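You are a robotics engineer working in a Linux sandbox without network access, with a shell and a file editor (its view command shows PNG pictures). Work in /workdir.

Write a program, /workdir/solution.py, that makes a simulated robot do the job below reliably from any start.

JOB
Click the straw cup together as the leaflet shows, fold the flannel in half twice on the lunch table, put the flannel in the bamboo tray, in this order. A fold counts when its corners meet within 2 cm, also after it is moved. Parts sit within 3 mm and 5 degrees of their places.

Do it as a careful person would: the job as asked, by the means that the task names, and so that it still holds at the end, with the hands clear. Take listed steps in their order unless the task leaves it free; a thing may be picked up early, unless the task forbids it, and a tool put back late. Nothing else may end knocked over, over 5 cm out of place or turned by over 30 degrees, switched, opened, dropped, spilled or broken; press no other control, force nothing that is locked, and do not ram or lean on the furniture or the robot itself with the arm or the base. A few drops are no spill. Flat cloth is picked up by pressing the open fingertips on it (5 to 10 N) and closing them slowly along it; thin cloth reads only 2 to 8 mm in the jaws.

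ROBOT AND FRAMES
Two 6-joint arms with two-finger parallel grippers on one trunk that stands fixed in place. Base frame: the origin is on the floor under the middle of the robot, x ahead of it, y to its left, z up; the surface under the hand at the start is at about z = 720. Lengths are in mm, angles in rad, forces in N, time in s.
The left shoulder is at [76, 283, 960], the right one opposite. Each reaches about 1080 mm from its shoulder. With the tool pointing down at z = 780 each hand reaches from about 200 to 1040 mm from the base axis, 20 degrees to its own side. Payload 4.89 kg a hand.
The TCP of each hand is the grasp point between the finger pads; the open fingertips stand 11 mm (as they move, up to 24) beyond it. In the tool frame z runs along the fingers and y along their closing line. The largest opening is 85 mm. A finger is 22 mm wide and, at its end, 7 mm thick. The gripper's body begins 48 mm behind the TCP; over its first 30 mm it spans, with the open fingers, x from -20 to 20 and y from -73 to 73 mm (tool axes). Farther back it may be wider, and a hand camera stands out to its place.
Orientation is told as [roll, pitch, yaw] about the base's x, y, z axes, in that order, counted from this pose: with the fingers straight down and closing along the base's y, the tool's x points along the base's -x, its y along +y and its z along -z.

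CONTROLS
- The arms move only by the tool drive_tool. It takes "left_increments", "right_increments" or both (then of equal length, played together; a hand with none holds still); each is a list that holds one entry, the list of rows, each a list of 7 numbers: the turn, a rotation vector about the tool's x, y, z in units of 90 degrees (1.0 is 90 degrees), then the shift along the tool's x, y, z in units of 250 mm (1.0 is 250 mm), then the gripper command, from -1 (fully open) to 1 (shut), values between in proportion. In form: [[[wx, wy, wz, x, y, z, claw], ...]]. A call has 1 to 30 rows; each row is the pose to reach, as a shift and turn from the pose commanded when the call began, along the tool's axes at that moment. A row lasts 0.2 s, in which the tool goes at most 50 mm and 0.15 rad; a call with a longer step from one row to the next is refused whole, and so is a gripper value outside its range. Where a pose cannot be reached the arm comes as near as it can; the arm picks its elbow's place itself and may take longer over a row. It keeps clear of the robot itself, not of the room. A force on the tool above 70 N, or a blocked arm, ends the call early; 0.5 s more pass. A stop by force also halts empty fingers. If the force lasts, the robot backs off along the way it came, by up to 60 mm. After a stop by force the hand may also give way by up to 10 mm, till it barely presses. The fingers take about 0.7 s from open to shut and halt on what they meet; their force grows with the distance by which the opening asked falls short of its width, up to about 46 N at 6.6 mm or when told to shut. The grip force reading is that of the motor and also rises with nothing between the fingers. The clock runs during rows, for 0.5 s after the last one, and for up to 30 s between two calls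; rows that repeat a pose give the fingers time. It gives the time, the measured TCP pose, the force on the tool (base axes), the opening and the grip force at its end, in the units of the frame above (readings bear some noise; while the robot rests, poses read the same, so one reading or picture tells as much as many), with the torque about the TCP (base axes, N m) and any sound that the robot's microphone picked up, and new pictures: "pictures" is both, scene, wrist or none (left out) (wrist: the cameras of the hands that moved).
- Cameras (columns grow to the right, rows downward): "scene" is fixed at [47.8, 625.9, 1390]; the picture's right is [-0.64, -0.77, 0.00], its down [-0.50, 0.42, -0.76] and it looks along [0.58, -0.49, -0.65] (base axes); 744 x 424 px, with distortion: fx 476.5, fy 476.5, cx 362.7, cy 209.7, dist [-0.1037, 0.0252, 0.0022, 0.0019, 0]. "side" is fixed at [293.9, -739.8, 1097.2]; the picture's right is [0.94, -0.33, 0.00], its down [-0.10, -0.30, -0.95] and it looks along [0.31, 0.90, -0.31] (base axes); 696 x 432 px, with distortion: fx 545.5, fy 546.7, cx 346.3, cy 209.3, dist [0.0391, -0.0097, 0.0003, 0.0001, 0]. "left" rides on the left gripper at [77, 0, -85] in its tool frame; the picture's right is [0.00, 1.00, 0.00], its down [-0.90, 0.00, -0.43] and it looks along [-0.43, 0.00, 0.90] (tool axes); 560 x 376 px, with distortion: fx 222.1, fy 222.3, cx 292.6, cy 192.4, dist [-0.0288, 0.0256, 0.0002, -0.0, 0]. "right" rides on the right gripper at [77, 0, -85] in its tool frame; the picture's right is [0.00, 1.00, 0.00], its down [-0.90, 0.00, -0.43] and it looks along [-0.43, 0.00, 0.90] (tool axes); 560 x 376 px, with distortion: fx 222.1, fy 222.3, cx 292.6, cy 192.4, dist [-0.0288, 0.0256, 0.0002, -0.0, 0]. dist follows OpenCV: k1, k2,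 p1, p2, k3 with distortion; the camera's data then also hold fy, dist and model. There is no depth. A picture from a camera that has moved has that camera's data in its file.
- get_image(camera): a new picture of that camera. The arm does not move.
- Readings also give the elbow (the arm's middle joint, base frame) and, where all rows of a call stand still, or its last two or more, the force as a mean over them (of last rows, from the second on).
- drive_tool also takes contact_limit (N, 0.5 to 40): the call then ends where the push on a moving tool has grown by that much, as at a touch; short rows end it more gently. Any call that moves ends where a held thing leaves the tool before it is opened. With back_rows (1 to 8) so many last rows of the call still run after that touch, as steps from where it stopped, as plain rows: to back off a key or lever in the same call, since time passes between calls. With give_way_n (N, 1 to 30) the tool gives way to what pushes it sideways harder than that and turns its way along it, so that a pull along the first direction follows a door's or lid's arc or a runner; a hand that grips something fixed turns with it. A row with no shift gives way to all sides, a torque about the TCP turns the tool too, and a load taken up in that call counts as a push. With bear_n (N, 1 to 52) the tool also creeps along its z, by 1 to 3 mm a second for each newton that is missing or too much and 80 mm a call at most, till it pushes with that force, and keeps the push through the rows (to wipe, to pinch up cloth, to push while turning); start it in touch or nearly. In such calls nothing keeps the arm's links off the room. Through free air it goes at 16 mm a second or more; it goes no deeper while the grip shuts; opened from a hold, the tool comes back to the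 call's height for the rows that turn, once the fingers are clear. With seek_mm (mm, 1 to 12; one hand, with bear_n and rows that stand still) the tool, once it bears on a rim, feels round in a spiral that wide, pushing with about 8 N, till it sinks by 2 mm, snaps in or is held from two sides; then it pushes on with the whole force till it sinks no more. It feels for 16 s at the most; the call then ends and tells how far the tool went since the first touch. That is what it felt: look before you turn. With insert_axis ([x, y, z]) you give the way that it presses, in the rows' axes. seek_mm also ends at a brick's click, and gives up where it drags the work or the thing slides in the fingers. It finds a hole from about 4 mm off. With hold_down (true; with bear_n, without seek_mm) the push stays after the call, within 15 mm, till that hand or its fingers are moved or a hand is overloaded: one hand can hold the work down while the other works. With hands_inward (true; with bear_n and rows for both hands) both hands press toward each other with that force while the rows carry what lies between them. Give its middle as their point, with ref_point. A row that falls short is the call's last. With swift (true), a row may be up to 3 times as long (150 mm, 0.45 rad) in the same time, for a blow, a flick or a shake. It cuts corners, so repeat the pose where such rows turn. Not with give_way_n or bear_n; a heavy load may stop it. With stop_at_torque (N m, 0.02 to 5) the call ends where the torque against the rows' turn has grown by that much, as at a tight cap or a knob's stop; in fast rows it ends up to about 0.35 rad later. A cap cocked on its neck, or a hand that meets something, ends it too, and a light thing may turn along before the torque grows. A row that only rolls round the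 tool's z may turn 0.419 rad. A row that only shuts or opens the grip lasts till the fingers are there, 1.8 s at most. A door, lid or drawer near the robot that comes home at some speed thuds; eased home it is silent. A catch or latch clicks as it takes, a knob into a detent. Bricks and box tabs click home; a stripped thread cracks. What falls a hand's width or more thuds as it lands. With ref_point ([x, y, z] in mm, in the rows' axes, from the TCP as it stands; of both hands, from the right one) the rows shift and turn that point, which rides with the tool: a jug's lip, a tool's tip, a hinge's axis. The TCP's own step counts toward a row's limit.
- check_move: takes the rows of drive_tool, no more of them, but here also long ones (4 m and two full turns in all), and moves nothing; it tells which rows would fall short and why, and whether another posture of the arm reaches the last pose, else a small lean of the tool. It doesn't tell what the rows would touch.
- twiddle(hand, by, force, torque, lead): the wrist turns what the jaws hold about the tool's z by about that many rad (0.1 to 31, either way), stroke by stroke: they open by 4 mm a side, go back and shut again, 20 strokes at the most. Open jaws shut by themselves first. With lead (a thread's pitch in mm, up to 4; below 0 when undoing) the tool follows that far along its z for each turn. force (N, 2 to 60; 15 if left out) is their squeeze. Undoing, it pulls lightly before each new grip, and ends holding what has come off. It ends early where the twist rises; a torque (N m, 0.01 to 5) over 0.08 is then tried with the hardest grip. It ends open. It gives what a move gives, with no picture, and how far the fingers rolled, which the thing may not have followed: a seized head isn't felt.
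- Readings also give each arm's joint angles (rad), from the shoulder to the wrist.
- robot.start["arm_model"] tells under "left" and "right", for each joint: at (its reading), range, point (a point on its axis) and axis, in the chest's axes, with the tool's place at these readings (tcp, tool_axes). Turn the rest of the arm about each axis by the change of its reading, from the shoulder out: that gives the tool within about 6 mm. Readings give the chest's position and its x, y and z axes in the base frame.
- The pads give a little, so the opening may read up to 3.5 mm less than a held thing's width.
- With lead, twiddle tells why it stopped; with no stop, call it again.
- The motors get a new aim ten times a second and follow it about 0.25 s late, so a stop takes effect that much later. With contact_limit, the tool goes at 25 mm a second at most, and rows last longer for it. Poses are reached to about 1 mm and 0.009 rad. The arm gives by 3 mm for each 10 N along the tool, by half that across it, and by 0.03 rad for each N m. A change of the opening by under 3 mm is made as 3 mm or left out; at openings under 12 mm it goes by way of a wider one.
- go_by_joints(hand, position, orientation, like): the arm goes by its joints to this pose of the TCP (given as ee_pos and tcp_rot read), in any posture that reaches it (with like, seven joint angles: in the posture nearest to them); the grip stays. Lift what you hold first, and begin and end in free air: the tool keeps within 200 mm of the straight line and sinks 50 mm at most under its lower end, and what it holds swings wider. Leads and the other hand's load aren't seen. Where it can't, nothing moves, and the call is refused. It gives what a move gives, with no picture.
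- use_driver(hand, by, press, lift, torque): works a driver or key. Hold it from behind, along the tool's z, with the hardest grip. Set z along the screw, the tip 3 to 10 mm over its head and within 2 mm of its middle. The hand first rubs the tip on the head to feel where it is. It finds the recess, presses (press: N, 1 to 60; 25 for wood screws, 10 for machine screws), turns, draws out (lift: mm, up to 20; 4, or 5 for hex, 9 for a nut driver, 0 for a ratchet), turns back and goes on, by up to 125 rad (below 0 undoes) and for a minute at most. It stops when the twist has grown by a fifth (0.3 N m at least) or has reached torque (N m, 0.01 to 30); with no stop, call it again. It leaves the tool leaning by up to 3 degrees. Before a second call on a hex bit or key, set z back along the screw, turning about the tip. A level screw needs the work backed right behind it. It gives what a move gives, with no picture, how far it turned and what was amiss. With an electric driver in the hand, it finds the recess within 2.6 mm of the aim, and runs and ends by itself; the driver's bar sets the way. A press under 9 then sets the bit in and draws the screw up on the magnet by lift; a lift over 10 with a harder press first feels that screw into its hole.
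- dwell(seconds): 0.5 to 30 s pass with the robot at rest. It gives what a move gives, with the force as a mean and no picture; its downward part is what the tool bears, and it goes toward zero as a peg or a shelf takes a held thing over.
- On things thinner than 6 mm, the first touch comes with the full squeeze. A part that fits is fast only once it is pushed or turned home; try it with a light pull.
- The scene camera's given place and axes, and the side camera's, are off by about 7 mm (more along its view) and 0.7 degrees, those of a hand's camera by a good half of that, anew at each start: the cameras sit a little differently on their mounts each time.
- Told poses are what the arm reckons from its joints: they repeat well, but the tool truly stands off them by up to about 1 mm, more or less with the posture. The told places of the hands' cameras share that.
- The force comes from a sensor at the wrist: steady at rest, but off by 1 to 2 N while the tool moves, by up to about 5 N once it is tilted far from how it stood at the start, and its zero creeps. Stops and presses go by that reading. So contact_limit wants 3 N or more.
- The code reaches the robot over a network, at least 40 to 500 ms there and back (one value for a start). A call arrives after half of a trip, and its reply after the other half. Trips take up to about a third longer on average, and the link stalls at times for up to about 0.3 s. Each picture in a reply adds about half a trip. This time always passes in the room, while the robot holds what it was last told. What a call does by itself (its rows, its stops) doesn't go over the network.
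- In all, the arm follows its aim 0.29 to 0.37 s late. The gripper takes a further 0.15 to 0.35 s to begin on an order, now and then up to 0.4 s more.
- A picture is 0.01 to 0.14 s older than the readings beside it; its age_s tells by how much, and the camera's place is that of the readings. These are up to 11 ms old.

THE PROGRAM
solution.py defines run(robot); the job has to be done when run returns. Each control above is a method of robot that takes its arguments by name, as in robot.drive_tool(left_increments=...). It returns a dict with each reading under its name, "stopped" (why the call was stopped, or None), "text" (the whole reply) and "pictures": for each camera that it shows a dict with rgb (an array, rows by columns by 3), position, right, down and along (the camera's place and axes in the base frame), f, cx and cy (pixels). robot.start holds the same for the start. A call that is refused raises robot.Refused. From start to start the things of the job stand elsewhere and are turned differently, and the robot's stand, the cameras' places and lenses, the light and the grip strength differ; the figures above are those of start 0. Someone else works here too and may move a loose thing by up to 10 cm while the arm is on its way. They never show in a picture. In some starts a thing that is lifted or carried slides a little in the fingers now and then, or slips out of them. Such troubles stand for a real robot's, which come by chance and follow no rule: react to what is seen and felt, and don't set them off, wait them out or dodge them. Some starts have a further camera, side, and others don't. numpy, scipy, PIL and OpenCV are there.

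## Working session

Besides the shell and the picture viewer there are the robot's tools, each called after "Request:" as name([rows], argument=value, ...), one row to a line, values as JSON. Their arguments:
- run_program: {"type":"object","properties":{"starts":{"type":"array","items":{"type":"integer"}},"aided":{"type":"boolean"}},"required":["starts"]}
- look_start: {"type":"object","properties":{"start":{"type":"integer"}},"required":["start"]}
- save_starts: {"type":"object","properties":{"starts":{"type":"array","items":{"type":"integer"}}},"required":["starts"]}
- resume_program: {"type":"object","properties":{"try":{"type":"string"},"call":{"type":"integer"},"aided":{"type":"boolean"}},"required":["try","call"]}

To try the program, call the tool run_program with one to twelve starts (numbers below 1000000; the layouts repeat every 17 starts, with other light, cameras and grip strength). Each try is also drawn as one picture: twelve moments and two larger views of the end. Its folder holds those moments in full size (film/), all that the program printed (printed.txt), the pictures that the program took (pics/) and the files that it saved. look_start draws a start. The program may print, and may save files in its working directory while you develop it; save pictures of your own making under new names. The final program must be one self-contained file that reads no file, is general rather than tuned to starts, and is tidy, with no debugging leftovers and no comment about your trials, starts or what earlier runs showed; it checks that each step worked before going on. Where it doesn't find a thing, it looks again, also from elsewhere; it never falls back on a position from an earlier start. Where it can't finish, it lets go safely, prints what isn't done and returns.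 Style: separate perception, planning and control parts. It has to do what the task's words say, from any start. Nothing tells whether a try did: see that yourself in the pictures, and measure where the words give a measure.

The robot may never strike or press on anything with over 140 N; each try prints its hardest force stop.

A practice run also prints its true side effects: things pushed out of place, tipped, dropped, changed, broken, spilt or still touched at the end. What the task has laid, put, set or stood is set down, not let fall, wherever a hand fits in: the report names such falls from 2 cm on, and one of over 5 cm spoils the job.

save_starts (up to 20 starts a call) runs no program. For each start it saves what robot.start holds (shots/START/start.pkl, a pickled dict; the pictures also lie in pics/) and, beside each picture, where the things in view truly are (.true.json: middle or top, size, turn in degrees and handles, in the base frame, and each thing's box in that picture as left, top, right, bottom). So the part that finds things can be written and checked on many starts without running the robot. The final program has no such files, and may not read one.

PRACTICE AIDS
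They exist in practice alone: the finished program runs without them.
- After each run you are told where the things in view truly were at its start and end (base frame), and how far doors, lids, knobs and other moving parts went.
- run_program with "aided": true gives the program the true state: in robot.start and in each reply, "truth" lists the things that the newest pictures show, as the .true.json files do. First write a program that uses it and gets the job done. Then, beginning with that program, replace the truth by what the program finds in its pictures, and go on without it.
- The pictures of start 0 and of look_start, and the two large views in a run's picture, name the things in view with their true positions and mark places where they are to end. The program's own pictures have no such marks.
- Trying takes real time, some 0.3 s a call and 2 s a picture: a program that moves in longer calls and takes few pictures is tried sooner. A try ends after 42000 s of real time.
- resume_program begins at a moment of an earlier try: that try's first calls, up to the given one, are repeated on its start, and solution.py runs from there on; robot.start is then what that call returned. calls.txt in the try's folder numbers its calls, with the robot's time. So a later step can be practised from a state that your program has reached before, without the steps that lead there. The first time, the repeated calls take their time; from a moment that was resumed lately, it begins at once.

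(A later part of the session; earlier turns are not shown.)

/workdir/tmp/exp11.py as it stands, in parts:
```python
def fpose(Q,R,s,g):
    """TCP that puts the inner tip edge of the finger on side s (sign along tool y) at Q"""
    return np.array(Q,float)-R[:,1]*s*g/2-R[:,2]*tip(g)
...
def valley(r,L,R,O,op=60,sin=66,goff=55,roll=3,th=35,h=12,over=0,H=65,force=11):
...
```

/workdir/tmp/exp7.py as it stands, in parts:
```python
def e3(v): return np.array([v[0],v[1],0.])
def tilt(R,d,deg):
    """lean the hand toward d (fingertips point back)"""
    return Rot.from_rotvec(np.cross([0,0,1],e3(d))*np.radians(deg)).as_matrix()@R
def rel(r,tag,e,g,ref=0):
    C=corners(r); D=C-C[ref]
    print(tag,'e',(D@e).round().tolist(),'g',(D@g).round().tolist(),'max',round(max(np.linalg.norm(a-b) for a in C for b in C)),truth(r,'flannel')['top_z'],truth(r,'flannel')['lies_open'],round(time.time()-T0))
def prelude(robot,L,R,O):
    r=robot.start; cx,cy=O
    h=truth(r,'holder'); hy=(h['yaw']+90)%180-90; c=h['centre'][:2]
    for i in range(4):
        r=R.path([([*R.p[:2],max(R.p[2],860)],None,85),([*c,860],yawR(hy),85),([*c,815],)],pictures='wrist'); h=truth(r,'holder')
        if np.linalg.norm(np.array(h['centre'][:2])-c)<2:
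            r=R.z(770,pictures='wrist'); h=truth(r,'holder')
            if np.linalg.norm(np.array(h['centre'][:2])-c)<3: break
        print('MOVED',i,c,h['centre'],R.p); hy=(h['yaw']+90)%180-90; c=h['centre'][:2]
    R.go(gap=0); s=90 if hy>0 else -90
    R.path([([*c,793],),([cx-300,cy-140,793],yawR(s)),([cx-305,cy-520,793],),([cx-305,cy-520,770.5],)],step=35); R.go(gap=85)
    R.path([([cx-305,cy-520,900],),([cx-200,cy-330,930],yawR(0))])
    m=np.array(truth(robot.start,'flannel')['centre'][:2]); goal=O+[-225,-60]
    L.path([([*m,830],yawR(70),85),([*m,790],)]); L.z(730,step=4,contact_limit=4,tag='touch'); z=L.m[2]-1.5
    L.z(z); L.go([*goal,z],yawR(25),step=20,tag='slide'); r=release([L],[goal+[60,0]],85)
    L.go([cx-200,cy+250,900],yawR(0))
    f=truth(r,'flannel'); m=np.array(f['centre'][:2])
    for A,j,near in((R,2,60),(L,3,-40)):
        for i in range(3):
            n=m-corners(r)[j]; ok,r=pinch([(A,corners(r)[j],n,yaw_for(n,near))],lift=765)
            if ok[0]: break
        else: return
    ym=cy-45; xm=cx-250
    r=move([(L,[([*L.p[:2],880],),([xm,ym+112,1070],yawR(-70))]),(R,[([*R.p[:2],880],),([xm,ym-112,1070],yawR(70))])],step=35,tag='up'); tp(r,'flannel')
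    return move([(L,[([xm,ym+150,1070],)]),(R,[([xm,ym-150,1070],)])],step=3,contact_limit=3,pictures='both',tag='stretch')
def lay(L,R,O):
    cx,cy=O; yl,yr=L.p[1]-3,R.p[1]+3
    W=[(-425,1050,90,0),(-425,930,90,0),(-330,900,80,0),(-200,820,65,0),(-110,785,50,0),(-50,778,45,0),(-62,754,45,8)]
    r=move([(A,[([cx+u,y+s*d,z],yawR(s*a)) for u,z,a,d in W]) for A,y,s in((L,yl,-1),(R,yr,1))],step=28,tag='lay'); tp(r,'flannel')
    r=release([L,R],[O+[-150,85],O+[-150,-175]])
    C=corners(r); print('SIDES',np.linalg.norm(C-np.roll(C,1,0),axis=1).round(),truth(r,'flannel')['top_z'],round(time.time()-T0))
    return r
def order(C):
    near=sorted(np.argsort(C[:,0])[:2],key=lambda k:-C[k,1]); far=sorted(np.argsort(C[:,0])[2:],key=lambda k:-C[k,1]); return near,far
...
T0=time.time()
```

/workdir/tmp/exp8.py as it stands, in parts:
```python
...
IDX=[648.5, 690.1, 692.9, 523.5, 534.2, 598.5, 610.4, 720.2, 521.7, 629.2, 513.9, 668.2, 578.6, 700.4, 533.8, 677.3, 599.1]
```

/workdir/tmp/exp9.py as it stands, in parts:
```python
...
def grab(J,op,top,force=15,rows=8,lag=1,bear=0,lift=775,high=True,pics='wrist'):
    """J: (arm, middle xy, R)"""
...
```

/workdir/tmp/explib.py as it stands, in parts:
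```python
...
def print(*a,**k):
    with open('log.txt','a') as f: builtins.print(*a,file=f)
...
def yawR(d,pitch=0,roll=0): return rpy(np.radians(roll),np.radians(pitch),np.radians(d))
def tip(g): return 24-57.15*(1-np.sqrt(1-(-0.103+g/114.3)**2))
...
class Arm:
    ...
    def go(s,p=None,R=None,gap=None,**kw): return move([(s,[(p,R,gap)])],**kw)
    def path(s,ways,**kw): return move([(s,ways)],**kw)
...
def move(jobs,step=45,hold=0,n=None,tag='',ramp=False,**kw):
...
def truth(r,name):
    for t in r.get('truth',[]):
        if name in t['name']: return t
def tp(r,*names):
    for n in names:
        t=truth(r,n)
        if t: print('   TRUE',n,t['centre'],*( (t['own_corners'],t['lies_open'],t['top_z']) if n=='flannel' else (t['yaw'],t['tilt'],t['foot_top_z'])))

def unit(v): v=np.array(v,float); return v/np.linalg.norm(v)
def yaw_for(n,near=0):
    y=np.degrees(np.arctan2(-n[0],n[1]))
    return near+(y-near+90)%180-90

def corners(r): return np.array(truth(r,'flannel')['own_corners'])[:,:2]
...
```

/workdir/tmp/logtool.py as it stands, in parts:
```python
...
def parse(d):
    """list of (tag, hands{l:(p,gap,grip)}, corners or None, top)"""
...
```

View /workdir/tmp/m.png

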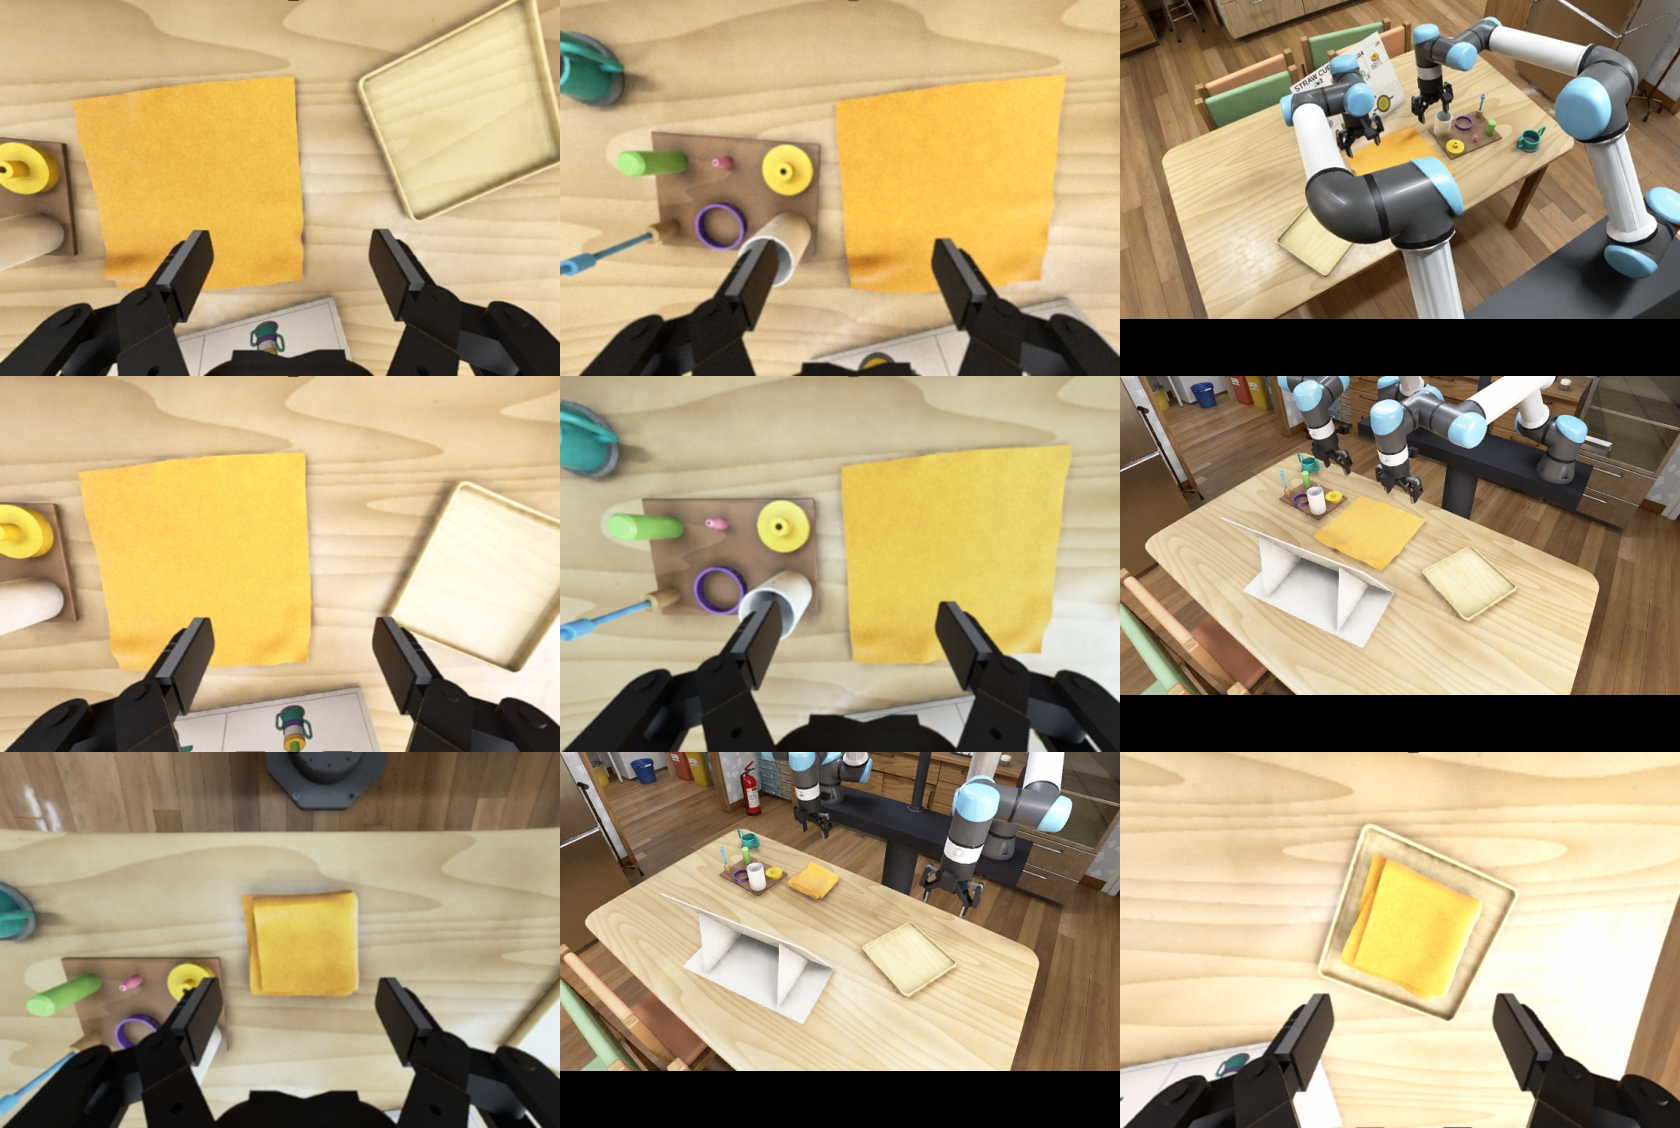

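```bash
cd /workdir; cat > tmp/exp12.py <<'E'
def fold1F(r,L,R,O,th,inset=36,op=76,drag=200):
    C=corners(r); near,far=order(C)
    e=unit(C[near[0]]-C[near[1]]); g=np.array([e[1],-e[0]])
    J=[(A,C[a]+unit(C[b]-C[a])*144-sg*e*inset,yawR(yaw_for(g,-90*sg))) for A,a,b,sg in zip((L,R),near,far,(1,-1))]
    r,zt=grab(J,op,727,force=10,rows=6,lag=1,pics='none')
    print('TRY1',((corners(r)-C)@g).round(),[r[h+'_finger_gap'] for h in('left','right')],np.round(zt,1))
    arms=[L,R]; end=O+[-295,-45]; d=-g; mid=np.mean([A.p[:2] for A in arms],0); off={A:A.p[:2]-mid for A in arms}; Rs={A:A.R for A in arms}
    zend=750 if th<50 else 763
    W=[(-drag,865,0),(-drag+5,842,0),(-drag+65,814,.2),(-drag+120,785,.6),(-30,zend+3,1),(0,zend,1)]
    def way(A,s,z,k):
        Rk=tilt(Rs[A],d,th*k); return (np.r_[end+off[A]+d*s,z]-Rk[:,2]*24,Rk)
    r=move([(A,[(np.r_[A.p[:2],860],)]+[way(A,*w) for w in W]) for A in arms],step=25,pictures='wrist',tag='fold1'); tp(r,'flannel')
    move([(A,[(None,None,36),(A.p+[0,0,1],),(A.p+[0,0,2],),(A.p+[0,0,3],),(A.p-A.R[:,2]*45+[0,0,5],),(A.p-A.R[:,2]*45+[0,0,70],Rs[A])]) for A in arms],tag='release')
    r=move([(A,[([*(O+p),930],yawR(0,15),85)]) for A,p in((L,[-170,135]),(R,[-200,-175]))],pictures='both'); tp(r,'flannel')
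    C=corners(r); print('FOLD1',th,inset,[(round(float((C[a]-C[b])@g)),round(float((C[a]-C[b])@e))) for a,b in zip(far,near)],truth(r,'flannel')['top_z'],truth(r,'flannel')['lies_open'],round(time.time()-T0))
    return r
def stroke(r,L,e,z,s0,ln,goff=22):
    """closed fingers, s0 from the spine towards the corners"""
    g=np.array([e[1],-e[0]]); C=corners(r); m=np.array(truth(r,'flannel')['centre'][:2])
    a=m+e*(68-s0)+g*((C.mean(0)-m)@g-goff); b=a-e*ln; y=yaw_for(e,0)
    L.path([([*a,800],yawR(y),0)],tag='pre')
    r=L.path([([*a,z+24],),([*a,z+24],),([*b,z+24],),([*b,z+24],),([*b,810],)],step=10,pictures='wrist',tag='stroke'); tp(r,'flannel')
    D=corners(r)-C; print('STROKE z',z,'s0',s0,'len',ln,'e',(D@e).round(),'g',(D@g).round(),truth(r,'flannel')['top_z'])
    return r
def scoop2(r,L,R,O,e,din=45,phi=30,goff=0,op=84,back=0,zlow=719.5):
    g=np.array([e[1],-e[0]]); m=np.array(truth(r,'flannel')['centre'][:2]); C=corners(r); rel(r,'BEFORE',e,g,1)
    T=truth(r,'bamboo') or truth(L.go(L.p+[0,100,130],pictures='both'),'bamboo'); tc=np.array(T['centre'][:2])
    y=yaw_for(e,0); R0_=yawR(y); s=np.sign(R0_[:2,1]@e); Q=m+e*(68-din)+g*goff
    def pose(k,zi):
        a=min(phi,np.degrees(np.arcsin(min(1,(zi-zlow)/(k+7))))); Rk=tilt(R0_,e,a); return fpose([*Q,zi],Rk,-s,k),Rk
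    p,Rk=pose(op,739); L.path([(p+[0,0,80],Rk,op),(p+[0,0,79],),(p+[0,0,78],),(p+[0,0,25],)],tag='above')
    L.go(p-[0,0,8],step=4,contact_limit=4,tag='touch'); zi=(L.m-Rk[:,1]*s*op/2+Rk[:,2]*tip(op))[2]-1.5
    gs=[74,64,54,46,38,32,26,20,14,0,0]; gz=[op]+gs[:8]+[16,16]
    r=L.path([(*pose(k,zi),q) for q,k in zip(gs,gz)],hold=1,tag='close')
    r=L.go(L.p+[0,0,25],step=10,tag='lift',pictures='wrist'); tp(r,'flannel'); print('SCOOP',din,phi,round(zi,1),r['left_finger_gap'],((corners(r)-C)@e).round())
    ds=[np.array([np.cos(t),np.sin(t)]) for t in np.radians(T['yaw']+90*np.arange(4))]; d=max(ds,key=lambda d:d@unit(tc-Q))
    Rr=R0_.T@L.R; p0=Q; p1=tc+d*(72-din)+np.array([d[1],-d[0]])*goff; D=np.linalg.norm(p1-p0); ways=[]
    for t in np.linspace(0,1,11)[1:]:
        P=(1-t)**3*p0+3*(1-t)**2*t*(p0+e*D/3)+3*(1-t)*t*t*(p1-d*D/2.5)+t**3*p1
        v=(1-t)**2*e*D/3+2*(1-t)*t*(p1-d*D/2.5-p0-e*D/3)+t*t*d*D/2.5
        Rk=tilt(yawR(yaw_for(v,0))@Rr,unit(v),-back*min(1,2*t)); ways.append((fpose([*P,zi+(35 if t<.85 else 25)],Rk,-s,16),Rk))
    E=np.r_[p1,zi+11]; ways.append((fpose(E,Rk,-s,16),))
    r=L.path(ways,step=22,pictures='wrist',tag='tray'); tp(r,'flannel'); rel(r,'HELDT',d,np.array([d[1],-d[0]]),1)
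    low=L.p+Rk[:,1]*s*8+Rk[:,2]*tip(16); gs=[14,28,40,50,50,50]; gz=[16,16,28,40,50,50]
    if phi-back<20: r=L.path([(None,None,50),(L.p+[0,0,1],),(L.p+[0,0,2],),(L.p+[0,0,3],),(L.p+[0,0,60],),([*tc,930],yawR(0,10),85)],step=20,pictures='both',tag='release')
    else: r=L.path([(fpose(low+[0,0,.05*i],Rk,s,k),None,q) for i,(q,k) in enumerate(zip(gs,gz))]+[(fpose(low+e3(d)*18+[0,0,12],Rk,s,50),),(fpose(low+e3(d)*40+[0,0,60],Rk,s,50),),([*tc,930],yawR(0,10),85)],step=20,pictures='both',tag='release')
    tp(r,'flannel')
    rel(r,f'TRAY din {din} phi {phi} back {back} goff {goff}',d,np.array([d[1],-d[0]]),1); print('   at',((np.array(truth(r,'flannel')['centre'][:2])-tc)@np.array([d,[d[1],-d[0]]]).T).round(),np.array(truth(r,'bamboo')['centre'][:2])-tc)
E
sed -i "s/    for i in range(4):\n        r=R.path/XX/" tmp/exp7.py
python3 - <<'E'
s=open('/workdir/tmp/exp7.py').read()
s=s.replace("    for i in range(4):\n        r=R.path","    for i in range(7):\n        r=R.path")
open('/workdir/tmp/exp7.py','w').write(s)
E
cat tmp/explib.py tmp/exp7.py tmp/exp8.py tmp/exp9.py tmp/exp10.py tmp/exp11.py tmp/exp12.py > solution.py; cat >> solution.py <<'E'
def run(robot):
    k=int(np.argmin(np.abs(np.array(IDX)-robot.start['left_ee_pos'][0])))
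    k=[0,2,3,4,5,6,7,8,9,10,11,13].index(k)
    L=Arm(robot,'left');R=Arm(robot,'right')
    O=np.array(truth(robot.start,'lunch table')['top'][:2])
    if not prelude(robot,L,R,O): return
    r=lay(L,R,O)
    if truth(r,'flannel')['lies_open']<0.9: return
    r=fold1F(r,L,R,O,[15,45,70][k%3])
    r,e=valley(r,L,R,O,th=[45,60][k%2],op=60,sin=48,roll=7,h=[12,8][k//6],goff=[55,42][k//2%2])
    R.go([O[0]-200,O[1]-400,960],yawR(0))
    OPS=[[(743,85,12),(741,85,12),(738,85,12)],[(741,15,0),(746,20,20),(743,20,20)],[(752,-10,45),(748,-10,45)],[(744,50,20),(742,50,20),(740,50,20)]][k%4]
    for o in OPS: r=stroke(r,L,e,*o)
    scoop2(r,L,R,O,e,**[dict(din=45,phi=30),dict(din=45,phi=30,back=25),dict(din=36,phi=30),dict(din=45,phi=20),dict(din=45,phi=45,back=45),dict(din=45,phi=30,goff=30,back=15)][k%6])
E
python3 -c "import ast;ast.parse(open('/workdir/solution.py').read())"
```

```text
(no output)
```

Request:
run_program(starts=[0,2,3,4,5,6,7,8,9,10,11,13], aided=true)

```text
start 0: the program ran to its end; ended at 194 s after 54 calls; force stops 0; side effects: none; picture: runs/012_start0/film.png
truly, at the start (base frame, mm): two-handled cup holder middle [649.0, -45.0, 756.0], turned -11.0 degrees; white cup liner middle [646.0, -169.0, 773.0], turned -93.0 degrees; purple name band middle [639.0, -264.0, 735.0], turned -93.0 degrees; blue straw middle [644.0, -342.0, 790.0], turned -93.0 degrees; yellow cup lid middle [556.0, -168.0, 742.0], turned -93.0 degrees; pink mouthpiece middle [548.0, -252.0, 743.0], turned -93.0 degrees; green straw cover middle [549.0, -322.0, 762.0], turned -93.0 degrees; flannel middle [595.0, 195.0, 738.0], its own corners [[499.0, 207.0, 723.0], [582.0, 133.0, 723.0], [771.0, 226.0, 723.0], [561.0, 301.0, 725.0]], 38%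 lying open; lunch table top [750.0, 100.0, 720.0], turned 180.0 degrees; cloth tray top [519.0, 421.0, 725.0], turned -70.0 degrees; bamboo tray middle [519.0, 421.0, 729.0], turned -70.0 degrees; cup parts board middle [598.0, -245.0, 742.0], turned -93.0 degrees; straw cup leaflet middle [914.0, 163.0, 853.0], turned -75.0 degrees
truly, at the end (base frame, mm): two-handled cup holder middle [445.0, -421.0, 756.0], turned -80.0 degrees; white cup liner middle [646.0, -169.0, 773.0], turned -93.0 degrees; purple name band middle [639.0, -264.0, 735.0], turned -93.0 degrees; blue straw middle [644.0, -342.0, 790.0], turned -93.0 degrees; yellow cup lid middle [556.0, -168.0, 742.0], turned -93.0 degrees; pink mouthpiece middle [548.0, -252.0, 743.0], turned -93.0 degrees; green straw cover middle [549.0, -322.0, 762.0], turned -93.0 degrees; flannel middle [519.0, 427.0, 738.0], its own corners [[594.0, 398.0, 745.0], [594.0, 373.0, 728.0], [612.0, 376.0, 728.0], [610.0, 375.0, 735.0]], 28% lying open; lunch table top [750.0, 100.0, 720.0], turned 180.0 degrees; cloth tray top [519.0, 421.0, 725.0], turned -70.0 degrees; bamboo tray middle [519.0, 421.0, 729.0], turned -70.0 degrees; cup parts board middle [598.0, -245.0, 742.0], turned -93.0 degrees

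start 2: the program ran to its end; ended at 170 s after 53 calls; force stops 0; side effects: none; picture: runs/012_start2/film.png
truly, at the start (base frame, mm): two-handled cup holder middle [623.0, -55.0, 756.0], turned -2.0 degrees; white cup liner middle [590.0, -217.0, 773.0], turned -90.0 degrees; purple name band middle [587.0, -313.0, 735.0], turned -90.0 degrees; blue straw middle [595.0, -390.0, 790.0], turned -90.0 degrees; yellow cup lid middle [500.0, -220.0, 742.0], turned -90.0 degrees; pink mouthpiece middle [495.0, -305.0, 743.0], turned -90.0 degrees; green straw cover middle [500.0, -375.0, 762.0], turned -90.0 degrees; flannel middle [545.0, 143.0, 740.0], its own corners [[450.0, 157.0, 723.0], [532.0, 83.0, 723.0], [719.0, 177.0, 723.0], [507.0, 241.0, 757.0]], 35% lying open; lunch table top [700.0, 50.0, 720.0], turned -180.0 degrees; cloth tray top [563.0, 322.0, 725.0], turned -93.0 degrees; straw cup leaflet middle [868.0, 147.0, 853.0], turned -104.0 degrees; bamboo tray middle [563.0, 322.0, 729.0], turned -93.0 degrees; cup parts board middle [545.0, -295.0, 742.0], turned -90.0 degrees
truly, at the end (base frame, mm): two-handled cup holder middle [394.0, -471.0, 756.0], turned -89.0 degrees; white cup liner middle [590.0, -217.0, 773.0], turned -90.0 degrees; purple name band middle [587.0, -313.0, 735.0], turned -90.0 degrees; blue straw middle [595.0, -390.0, 790.0], turned -90.0 degrees; yellow cup lid middle [501.0, -221.0, 742.0], turned -90.0 degrees; pink mouthpiece middle [495.0, -305.0, 743.0], turned -90.0 degrees; green straw cover middle [500.0, -375.0, 762.0], turned -90.0 degrees; flannel middle [562.0, 336.0, 737.0], its own corners [[619.0, 275.0, 746.0], [614.0, 255.0, 728.0], [622.0, 252.0, 733.0], [620.0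, 254.0, 738.0]], 27% lying open; lunch table top [700.0, 50.0, 720.0], turned -180.0 degrees; cloth tray top [563.0, 322.0, 725.0], turned -93.0 degrees; bamboo tray middle [563.0, 322.0, 729.0], turned -93.0 degrees; cup parts board middle [545.0, -295.0, 742.0], turned -90.0 degrees; straw cup leaflet middle [868.0, 147.0, 853.0], turned -104.0 degrees

start 3: the program ran to its end; ended at 161 s after 51 calls; force stops 0; side effects: none; picture: runs/012_start3/film.png
truly, at the start (base frame, mm): two-handled cup holder middle [764.0, -62.0, 756.0], turned -139.0 degrees; white cup liner middle [761.0, -222.0, 773.0], turned -95.0 degrees; purple name band middle [750.0, -317.0, 735.0], turned -95.0 degrees; blue straw middle [752.0, -395.0, 790.0], turned -95.0 degrees; yellow cup lid middle [671.0, -218.0, 742.0], turned -95.0 degrees; pink mouthpiece middle [659.0, -302.0, 743.0], turned -95.0 degrees; green straw cover middle [658.0, -372.0, 762.0], turned -95.0 degrees; flannel middle [695.0, 145.0, 738.0], its own corners [[599.0, 157.0, 723.0], [682.0, 83.0, 723.0], [871.0, 176.0, 723.0], [661.0, 251.0, 725.0]], 38% lying open; lunch table top [850.0, 50.0, 720.0], turned 180.0 degrees; cloth tray top [612.0, 354.0, 725.0], turned -65.0 degrees; cup parts board middle [710.0, -296.0, 742.0], turned -95.0 degrees; bamboo tray middle [612.0, 354.0, 729.0], turned -65.0 degrees
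truly, at the end (base frame, mm): two-handled cup holder middle [545.0, -470.0, 756.0], turned -90.0 degrees; white cup liner middle [761.0, -222.0, 773.0], turned -95.0 degrees; purple name band middle [750.0, -317.0, 735.0], turned -95.0 degrees; blue straw middle [752.0, -395.0, 790.0], turned -95.0 degrees; yellow cup lid middle [671.0, -218.0, 742.0], turned -95.0 degrees; pink mouthpiece middle [659.0, -302.0, 743.0], turned -95.0 degrees; green straw cover middle [658.0, -372.0, 762.0], turned -95.0 degrees; flannel middle [615.0, 349.0, 738.0], its own corners [[692.0, 332.0, 747.0], [707.0, 304.0, 728.0], [713.0, 304.0, 733.0], [701.0, 315.0, 739.0]], 28% lying open; lunch table top [850.0, 50.0, 720.0], turned 180.0 degrees; cloth tray top [612.0, 354.0, 725.0], turned -65.0 degrees; bamboo tray middle [612.0, 354.0, 729.0], turned -65.0 degrees; cup parts board middle [710.0, -296.0, 742.0], turned -95.0 degrees

start 4: the program ran to its end; ended at 179 s after 55 calls; force stops 0; side effects: none; picture: runs/012_start4/film.png
truly, at the start (base frame, mm): two-handled cup holder middle [733.0, -114.0, 756.0], turned 162.0 degrees; white cup liner middle [740.0, -267.0, 773.0], turned -90.0 degrees; purple name band middle [737.0, -363.0, 735.0], turned -90.0 degrees; blue straw middle [745.0, -440.0, 790.0], turned -90.0 degrees; yellow cup lid middle [650.0, -270.0, 742.0], turned -90.0 degrees; pink mouthpiece middle [586.0, -273.0, 728.0], turned -20.0 degrees; green straw cover middle [650.0, -425.0, 762.0], turned -90.0 degrees; flannel middle [695.0, 95.0, 738.0], its own corners [[599.0, 107.0, 723.0], [682.0, 33.0, 723.0], [871.0, 127.0, 723.0], [661.0, 202.0, 725.0]], 38% lying open; lunch table top [850.0, 0.0, 720.0],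 turned -180.0 degrees; cloth tray top [611.0, 342.0, 725.0], turned -60.0 degrees; cup parts board middle [695.0, -345.0, 742.0], turned -90.0 degrees; bamboo tray middle [611.0, 342.0, 729.0], turned -60.0 degrees
truly, at the end (base frame, mm): two-handled cup holder middle [545.0, -519.0, 756.0], turned 90.0 degrees; white cup liner middle [740.0, -267.0, 773.0], turned -90.0 degrees; purple name band middle [737.0, -363.0, 735.0], turned -90.0 degrees; blue straw middle [745.0, -440.0, 790.0], turned -90.0 degrees; yellow cup lid middle [652.0, -279.0, 742.0], turned -89.0 degrees; pink mouthpiece middle [586.0, -273.0, 728.0], turned -20.0 degrees; green straw cover middle [650.0, -425.0, 762.0], turned -90.0 degrees; flannel middle [608.0, 343.0, 738.0], its own corners [[687.0, 328.0, 746.0], [701.0, 300.0, 728.0], [705.0, 304.0, 733.0], [695.0, 309.0, 739.0]], 27% lying open; lunch table top [850.0, 0.0, 720.0], turned -180.0 degrees; cloth tray top [611.0, 342.0, 725.0], turned -60.0 degrees; bamboo tray middle [611.0, 342.0, 729.0], turned -60.0 degrees; cup parts board middle [695.0, -345.0, 742.0], turned -90.0 degrees

start 5: the program ran to its end; ended at 156 s after 53 calls; force stops 0; side effects: none; picture: runs/012_start5/film.png
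truly, at the start (base frame, mm): two-handled cup holder middle [703.0, -32.0, 756.0], turned 85.0 degrees; white cup liner middle [746.0, -168.0, 773.0], turned -94.0 degrees; purple name band middle [736.0, -263.0, 735.0], turned -94.0 degrees; blue straw middle [739.0, -341.0, 790.0], turned -94.0 degrees; yellow cup lid middle [656.0, -165.0, 742.0], turned -94.0 degrees; pink mouthpiece middle [645.0, -249.0, 743.0], turned -94.0 degrees; green straw cover middle [645.0, -319.0, 762.0], turned -94.0 degrees; flannel middle [696.0, 194.0, 739.0], its own corners [[600.0, 207.0, 723.0], [682.0, 133.0, 723.0], [871.0, 224.0, 723.0], [663.0, 288.0, 757.0]], 36% lying open; lunch table top [850.0, 100.0, 720.0], turned 180.0 degrees; cloth tray top [705.0, 381.0, 725.0], turned -86.0 degrees; bamboo tray middle [705.0, 381.0, 729.0], turned -86.0 degrees; cup parts board middle [696.0, -243.0, 742.0], turned -94.0 degrees
truly, at the end (base frame, mm): two-handled cup holder middle [545.0, -420.0, 756.0], turned 89.0 degrees; white cup liner middle [746.0, -168.0, 773.0], turned -94.0 degrees; purple name band middle [736.0, -263.0, 735.0], turned -94.0 degrees; blue straw middle [739.0, -341.0, 790.0], turned -94.0 degrees; yellow cup lid middle [656.0, -165.0, 742.0], turned -94.0 degrees; pink mouthpiece middle [645.0, -249.0, 743.0], turned -94.0 degrees; green straw cover middle [645.0, -319.0, 762.0], turned -94.0 degrees; flannel middle [700.0, 380.0, 737.0], its own corners [[768.0, 328.0, 746.0], [764.0, 305.0, 728.0], [770.0, 303.0, 733.0], [764.0, 307.0, 739.0]], 27% lying open; lunch table top [850.0, 100.0, 720.0], turned 180.0 degrees; cloth tray top [705.0, 381.0, 725.0], turned -86.0 degrees; bamboo tray middle [705.0, 381.0, 729.0], turned -86.0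 degrees; cup parts board middle [696.0, -243.0, 742.0], turned -94.0 degrees; straw cup leaflet middle [1005.0, 68.0, 853.0], turned -102.0 degrees

start 6: the program ran to its end; ended at 169 s after 53 calls; force stops 0; side effects: none; picture: runs/012_start6/film.png
truly, at the start (base frame, mm): two-handled cup holder middle [713.0, -18.0, 756.0], turned 83.0 degrees; white cup liner middle [745.0, -167.0, 773.0], turned -84.0 degrees; purple name band middle [751.0, -263.0, 735.0], turned -84.0 degrees; blue straw middle [767.0, -339.0, 790.0], turned -84.0 degrees; yellow cup lid middle [656.0, -179.0, 742.0], turned -84.0 degrees; pink mouthpiece middle [577.0, -191.0, 728.0], turned -60.0 degrees; green straw cover middle [671.0, -333.0, 762.0], turned -84.0 degrees; flannel middle [695.0, 195.0, 738.0], its own corners [[599.0, 207.0, 723.0], [682.0, 133.0, 723.0], [871.0, 226.0, 723.0], [665.0, 300.0, 724.0]], 37% lying open; lunch table top [850.0, 100.0, 720.0], turned -180.0 degrees; cloth tray top [651.0, 407.0, 725.0], turned -83.0 degrees; bamboo tray middle [651.0, 407.0, 729.0], turned -83.0 degrees; cup parts board middle [708.0, -249.0, 742.0], turned -84.0 degrees
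truly, at the end (base frame, mm): two-handled cup holder middle [543.0, -419.0, 756.0], turned 90.0 degrees; white cup liner middle [745.0, -167.0, 773.0], turned -84.0 degrees; purple name band middle [751.0, -263.0, 735.0], turned -84.0 degrees; blue straw middle [767.0, -339.0, 790.0], turned -84.0 degrees; yellow cup lid middle [656.0, -179.0, 742.0], turned -84.0 degrees; pink mouthpiece middle [577.0, -191.0, 728.0], turned -60.0 degrees; green straw cover middle [671.0, -333.0, 762.0], turned -84.0 degrees; flannel middle [653.0, 413.0, 738.0], its own corners [[721.0, 365.0, 747.0], [726.0, 348.0, 728.0], [730.0, 348.0, 733.0], [727.0, 347.0, 739.0]], 26% lying open; lunch table top [850.0, 100.0, 720.0], turned -180.0 degrees; cloth tray top [651.0, 407.0, 725.0], turned -83.0 degrees; bamboo tray middle [651.0, 407.0, 729.0], turned -83.0 degrees; cup parts board middle [708.0, -249.0, 742.0], turned -84.0 degrees

start 7: the program ran to its end; ended at 171 s after 51 calls; force stops 0; side effects: none; picture: runs/012_start7/film.png
truly, at the start (base frame, mm): two-handled cup holder middle [690.0, -163.0, 756.0], turned 174.0 degrees; white cup liner middle [690.0, -317.0, 773.0], turned -90.0 degrees; purple name band middle [731.0, -418.0, 734.0], turned -90.0 degrees; blue straw middle [695.0, -490.0, 790.0], turned -90.0 degrees; yellow cup lid middle [600.0, -320.0, 742.0], turned -90.0 degrees; pink mouthpiece middle [755.0, -325.0, 728.0], turned -67.0 degrees; green straw cover middle [600.0, -475.0, 762.0], turned -90.0 degrees; flannel middle [646.0, 38.0, 741.0], its own corners [[523.0, 43.0, 729.0], [632.0, -13.0, 723.0], [795.0, 11.0, 724.0], [627.0, 156.0, 728.0]], 34% lying open; lunch table top [800.0, -50.0, 720.0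], turned 180.0 degrees; cloth tray top [647.0, 211.0, 725.0], turned -79.0 degrees; bamboo tray middle [647.0, 211.0, 729.0], turned -79.0 degrees; cup parts board middle [645.0, -395.0, 742.0], turned -90.0 degrees
truly, at the end (base frame, mm): two-handled cup holder middle [495.0, -570.0, 756.0], turned 91.0 degrees; white cup liner middle [690.0, -317.0, 773.0], turned -90.0 degrees; purple name band middle [731.0, -418.0, 734.0], turned -90.0 degrees; blue straw middle [695.0, -490.0, 790.0], turned -90.0 degrees; yellow cup lid middle [600.0, -320.0, 742.0], turned -90.0 degrees; pink mouthpiece middle [755.0, -325.0, 728.0], turned -67.0 degrees; green straw cover middle [600.0, -475.0, 762.0], turned -90.0 degrees; flannel middle [644.0, 213.0, 738.0], its own corners [[713.0, 171.0, 749.0], [726.0, 155.0, 728.0], [730.0, 156.0, 733.0], [725.0, 154.0, 739.0]], 27% lying open; lunch table top [800.0, -50.0, 720.0], turned 180.0 degrees; cloth tray top [647.0, 211.0, 725.0], turned -79.0 degrees; bamboo tray middle [647.0, 211.0, 729.0], turned -79.0 degrees; cup parts board middle [645.0, -395.0, 742.0], turned -90.0 degrees

start 8: the program ran to its end; ended at 168 s after 53 calls; force stops 0; side effects: none; picture: runs/012_start8/film.png
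truly, at the start (base frame, mm): two-handled cup holder middle [749.0, 29.0, 756.0], turned -30.0 degrees; white cup liner middle [738.0, -119.0, 773.0], turned -91.0 degrees; purple name band middle [734.0, -215.0, 735.0], turned -91.0 degrees; blue straw middle [742.0, -292.0, 790.0], turned -91.0 degrees; yellow cup lid middle [648.0, -121.0, 742.0], turned -91.0 degrees; pink mouthpiece middle [642.0, -206.0, 743.0], turned -91.0 degrees; green straw cover middle [647.0, -276.0, 762.0], turned -91.0 degrees; flannel middle [696.0, 244.0, 739.0], its own corners [[599.0, 256.0, 723.0], [682.0, 183.0, 723.0], [871.0, 275.0, 723.0], [661.0, 351.0, 725.0]], 38% lying open; lunch table top [850.0, 150.0, 720.0], turned 180.0 degrees; cloth tray top [711.0, 452.0, 725.0], turned -101.0 degrees; cup parts board middle [693.0, -196.0, 742.0], turned -91.0 degrees; bamboo tray middle [711.0, 452.0, 729.0], turned -101.0 degrees
truly, at the end (base frame, mm): two-handled cup holder middle [545.0, -370.0, 756.0], turned -90.0 degrees; white cup liner middle [738.0, -119.0, 773.0], turned -91.0 degrees; purple name band middle [734.0, -215.0, 735.0], turned -91.0 degrees; blue straw middle [742.0, -292.0, 790.0], turned -91.0 degrees; yellow cup lid middle [649.0, -122.0, 742.0], turned -91.0 degrees; pink mouthpiece middle [642.0, -206.0, 743.0], turned -91.0 degrees; green straw cover middle [647.0, -276.0, 762.0], turned -91.0 degrees; flannel middle [708.0, 454.0, 738.0], its own corners [[751.0, 386.0, 749.0], [748.0, 361.0, 728.0], [753.0, 358.0, 733.0], [748.0, 365.0, 739.0]], 27% lying open; lunch table top [850.0, 150.0, 720.0], turned 180.0 degrees; cloth tray top [711.0, 452.0, 725.0], turned -101.0 degrees; bamboo tray middle [711.0, 452.0, 729.0], turned -101.0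 degrees; cup parts board middle [693.0, -196.0, 742.0], turned -91.0 degrees; straw cup leaflet middle [1020.0, 261.0, 853.0], turned -108.0 degrees

start 9: the program ran to its end; ended at 161 s after 54 calls; force stops 0; side effects: face cloth is still touched; picture: runs/012_start9/film.png
truly, at the start (base frame, mm): two-handled cup holder middle [707.0, -201.0, 756.0], turned -3.0 degrees; white cup liner middle [687.0, -318.0, 773.0], turned -92.0 degrees; purple name band middle [681.0, -414.0, 735.0], turned -92.0 degrees; blue straw middle [686.0, -491.0, 790.0], turned -92.0 degrees; yellow cup lid middle [597.0, -318.0, 742.0], turned -92.0 degrees; pink mouthpiece middle [589.0, -402.0, 743.0], turned -92.0 degrees; green straw cover middle [592.0, -472.0, 762.0], turned -92.0 degrees; flannel middle [645.0, 45.0, 738.0], its own corners [[549.0, 57.0, 723.0], [632.0, -17.0, 723.0], [821.0, 77.0, 723.0], [611.0, 152.0, 725.0]], 38% lying open; lunch table top [800.0, -50.0, 720.0], turned -180.0 degrees; cloth tray top [546.0, 285.0, 725.0], turned -93.0 degrees; cup parts board middle [640.0, -394.0, 742.0], turned -92.0 degrees; bamboo tray middle [546.0, 285.0, 729.0], turned -93.0 degrees; straw cup leaflet middle [978.0, 37.0, 853.0], turned -90.0 degrees
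truly, at the end (base frame, mm): two-handled cup holder middle [495.0, -571.0, 756.0], turned -90.0 degrees; white cup liner middle [687.0, -318.0, 773.0], turned -92.0 degrees; purple name band middle [681.0, -414.0, 735.0], turned -92.0 degrees; blue straw middle [686.0, -491.0, 790.0], turned -92.0 degrees; yellow cup lid middle [597.0, -318.0, 742.0], turned -92.0 degrees; pink mouthpiece middle [589.0, -402.0, 743.0], turned -92.0 degrees; green straw cover middle [592.0, -472.0, 762.0], turned -92.0 degrees; flannel middle [561.0, 24.0, 730.0], its own corners [[611.0, 166.0, 723.0], [606.0, -126.0, 723.0], [601.0, -128.0, 728.0], [621.0, 153.0, 732.0]], 44% lying open; lunch table top [800.0, -50.0, 720.0], turned -180.0 degrees; cloth tray top [546.0, 285.0, 725.0], turned -93.0 degrees; bamboo tray middle [546.0, 285.0, 729.0], turned -93.0 degrees; cup parts board middle [640.0, -394.0, 742.0], turned -92.0 degrees; straw cup leaflet middle [978.0, 37.0, 853.0], turned -90.0 degrees

start 10: the program ran to its end; ended at 191 s after 53 calls; force stops 0; side effects: none; picture: runs/012_start10/film.png
truly, at the start (base frame, mm): two-handled cup holder middle [752.0, -77.0, 756.0], turned -5.0 degrees; white cup liner middle [800.0, -220.0, 769.0], turned 107.0 degrees; purple name band middle [737.0, -313.0, 735.0], turned -90.0 degrees; blue straw middle [745.0, -390.0, 790.0], turned -90.0 degrees; yellow cup lid middle [650.0, -220.0, 742.0], turned -90.0 degrees; pink mouthpiece middle [645.0, -305.0, 743.0], turned -90.0 degrees; green straw cover middle [650.0, -375.0, 762.0], turned -90.0 degrees; flannel middle [695.0, 145.0, 739.0], its own corners [[599.0, 156.0, 723.0], [682.0, 83.0, 723.0], [870.0, 173.0, 723.0], [658.0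, 243.0, 744.0]], 37% lying open; lunch table top [850.0, 50.0, 720.0], turned 180.0 degrees; cloth tray top [637.0, 355.0, 725.0], turned -103.0 degrees; cup parts board middle [695.0, -295.0, 742.0], turned -90.0 degrees; bamboo tray middle [637.0, 355.0, 729.0], turned -103.0 degrees
truly, at the end (base frame, mm): two-handled cup holder middle [500.0, -83.0, 756.0], turned -97.0 degrees; white cup liner middle [800.0, -220.0, 769.0], turned 107.0 degrees; purple name band middle [737.0, -313.0, 735.0], turned -90.0 degrees; blue straw middle [745.0, -390.0, 790.0], turned -90.0 degrees; yellow cup lid middle [653.0, -224.0, 742.0], turned -88.0 degrees; pink mouthpiece middle [645.0, -305.0, 743.0], turned -90.0 degrees; green straw cover middle [650.0, -375.0, 762.0], turned -90.0 degrees; flannel middle [636.0, 352.0, 737.0], its own corners [[684.0, 290.0, 748.0], [694.0, 270.0, 728.0], [685.0, 257.0, 732.0], [692.0, 274.0, 740.0]], 28% lying open; lunch table top [850.0, 50.0, 720.0], turned 180.0 degrees; cloth tray top [637.0, 355.0, 725.0], turned -103.0 degrees; bamboo tray middle [637.0, 355.0, 729.0], turned -103.0 degrees; cup parts board middle [695.0, -295.0, 742.0], turned -90.0 degrees

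start 11: the program ran to its end; ended at 156 s after 51 calls; force stops 0; side effects: none; picture: runs/012_start11/film.png
truly, at the start (base frame, mm): two-handled cup holder middle [714.0, -121.0, 756.0], turned 93.0 degrees; white cup liner middle [740.0, -267.0, 773.0], turned -90.0 degrees; purple name band middle [737.0, -363.0, 735.0], turned -90.0 degrees; blue straw middle [745.0, -440.0, 790.0], turned -90.0 degrees; yellow cup lid middle [650.0, -270.0, 742.0], turned -90.0 degrees; pink mouthpiece middle [645.0, -355.0, 743.0], turned -90.0 degrees; green straw cover middle [650.0, -425.0, 762.0], turned -90.0 degrees; flannel middle [695.0, 95.0, 738.0], its own corners [[599.0, 107.0, 723.0], [682.0, 33.0, 723.0], [871.0, 127.0, 723.0], [661.0, 202.0, 725.0]], 38% lying open; lunch table top [850.0, 0.0, 720.0], turned -180.0 degrees; cloth tray top [718.0, 350.0, 725.0], turned -112.0 degrees; bamboo tray middle [718.0, 350.0, 729.0], turned -112.0 degrees; cup parts board middle [695.0, -345.0, 742.0], turned -90.0 degrees
truly, at the end (base frame, mm): two-handled cup holder middle [545.0, -520.0, 756.0], turned 90.0 degrees; white cup liner middle [740.0, -267.0, 773.0], turned -90.0 degrees; purple name band middle [737.0, -363.0, 735.0], turned -90.0 degrees; blue straw middle [745.0, -440.0, 790.0], turned -90.0 degrees; yellow cup lid middle [650.0, -270.0, 742.0], turned -90.0 degrees; pink mouthpiece middle [645.0, -355.0, 743.0], turned -90.0 degrees; green straw cover middle [650.0, -425.0, 762.0], turned -90.0 degrees; flannel middle [721.0, 347.0, 737.0], its own corners [[761.0, 277.0, 747.0], [764.0, 261.0, 728.0], [767.0, 254.0, 733.0], [770.0, 259.0, 739.0]], 27% lying open; lunch table top [850.0, 0.0, 720.0],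 turned -180.0 degrees; cloth tray top [718.0, 350.0, 725.0], turned -112.0 degrees; bamboo tray middle [718.0, 350.0, 729.0], turned -112.0 degrees; cup parts board middle [695.0, -345.0, 742.0], turned -90.0 degrees

start 13: the program ran to its end; ended at 165 s after 54 calls; force stops 0; side effects: none; picture: runs/012_start13/film.png
truly, at the start (base frame, mm): two-handled cup holder middle [603.0, -72.0, 756.0], turned 84.0 degrees; white cup liner middle [640.0, -217.0, 773.0], turned -90.0 degrees; purple name band middle [637.0, -313.0, 735.0], turned -90.0 degrees; blue straw middle [645.0, -390.0, 790.0], turned -90.0 degrees; yellow cup lid middle [550.0, -220.0, 742.0], turned -90.0 degrees; pink mouthpiece middle [545.0, -305.0, 743.0], turned -90.0 degrees; green straw cover middle [550.0, -375.0, 762.0], turned -90.0 degrees; flannel middle [595.0, 145.0, 738.0], its own corners [[499.0, 157.0, 723.0], [582.0, 83.0, 723.0], [771.0, 176.0, 723.0], [561.0, 251.0, 725.0]], 38% lying open; lunch table top [750.0, 50.0, 720.0], turned 180.0 degrees; cloth tray top [535.0, 386.0, 725.0], turned -96.0 degrees; bamboo tray middle [535.0, 386.0, 729.0], turned -96.0 degrees; cup parts board middle [595.0, -295.0, 742.0], turned -90.0 degrees; straw cup leaflet middle [922.0, -15.0, 853.0], turned -89.0 degrees
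truly, at the end (base frame, mm): two-handled cup holder middle [445.0, -470.0, 756.0], turned 90.0 degrees; white cup liner middle [643.0, -222.0, 773.0], turned -90.0 degrees; purple name band middle [637.0, -313.0, 735.0], turned -90.0 degrees; blue straw middle [645.0, -390.0, 790.0], turned -90.0 degrees; yellow cup lid middle [550.0, -220.0, 742.0], turned -90.0 degrees; pink mouthpiece middle [545.0, -305.0, 743.0], turned -90.0 degrees; green straw cover middle [550.0, -375.0, 762.0], turned -90.0 degrees; flannel middle [534.0, -53.0, 732.0], its own corners [[605.0, -107.0, 741.0], [604.0, -111.0, 723.0], [610.0, -120.0, 727.0], [609.0, -121.0, 733.0]], 27% lying open; lunch table top [750.0, 50.0, 720.0], turned 180.0 degrees; cloth tray top [535.0, 386.0, 725.0], turned -96.0 degrees; cup parts board middle [595.0, -295.0, 742.0], turned -90.0 degrees; bamboo tray middle [535.0, 386.0, 729.0], turned -96.0 degrees
```

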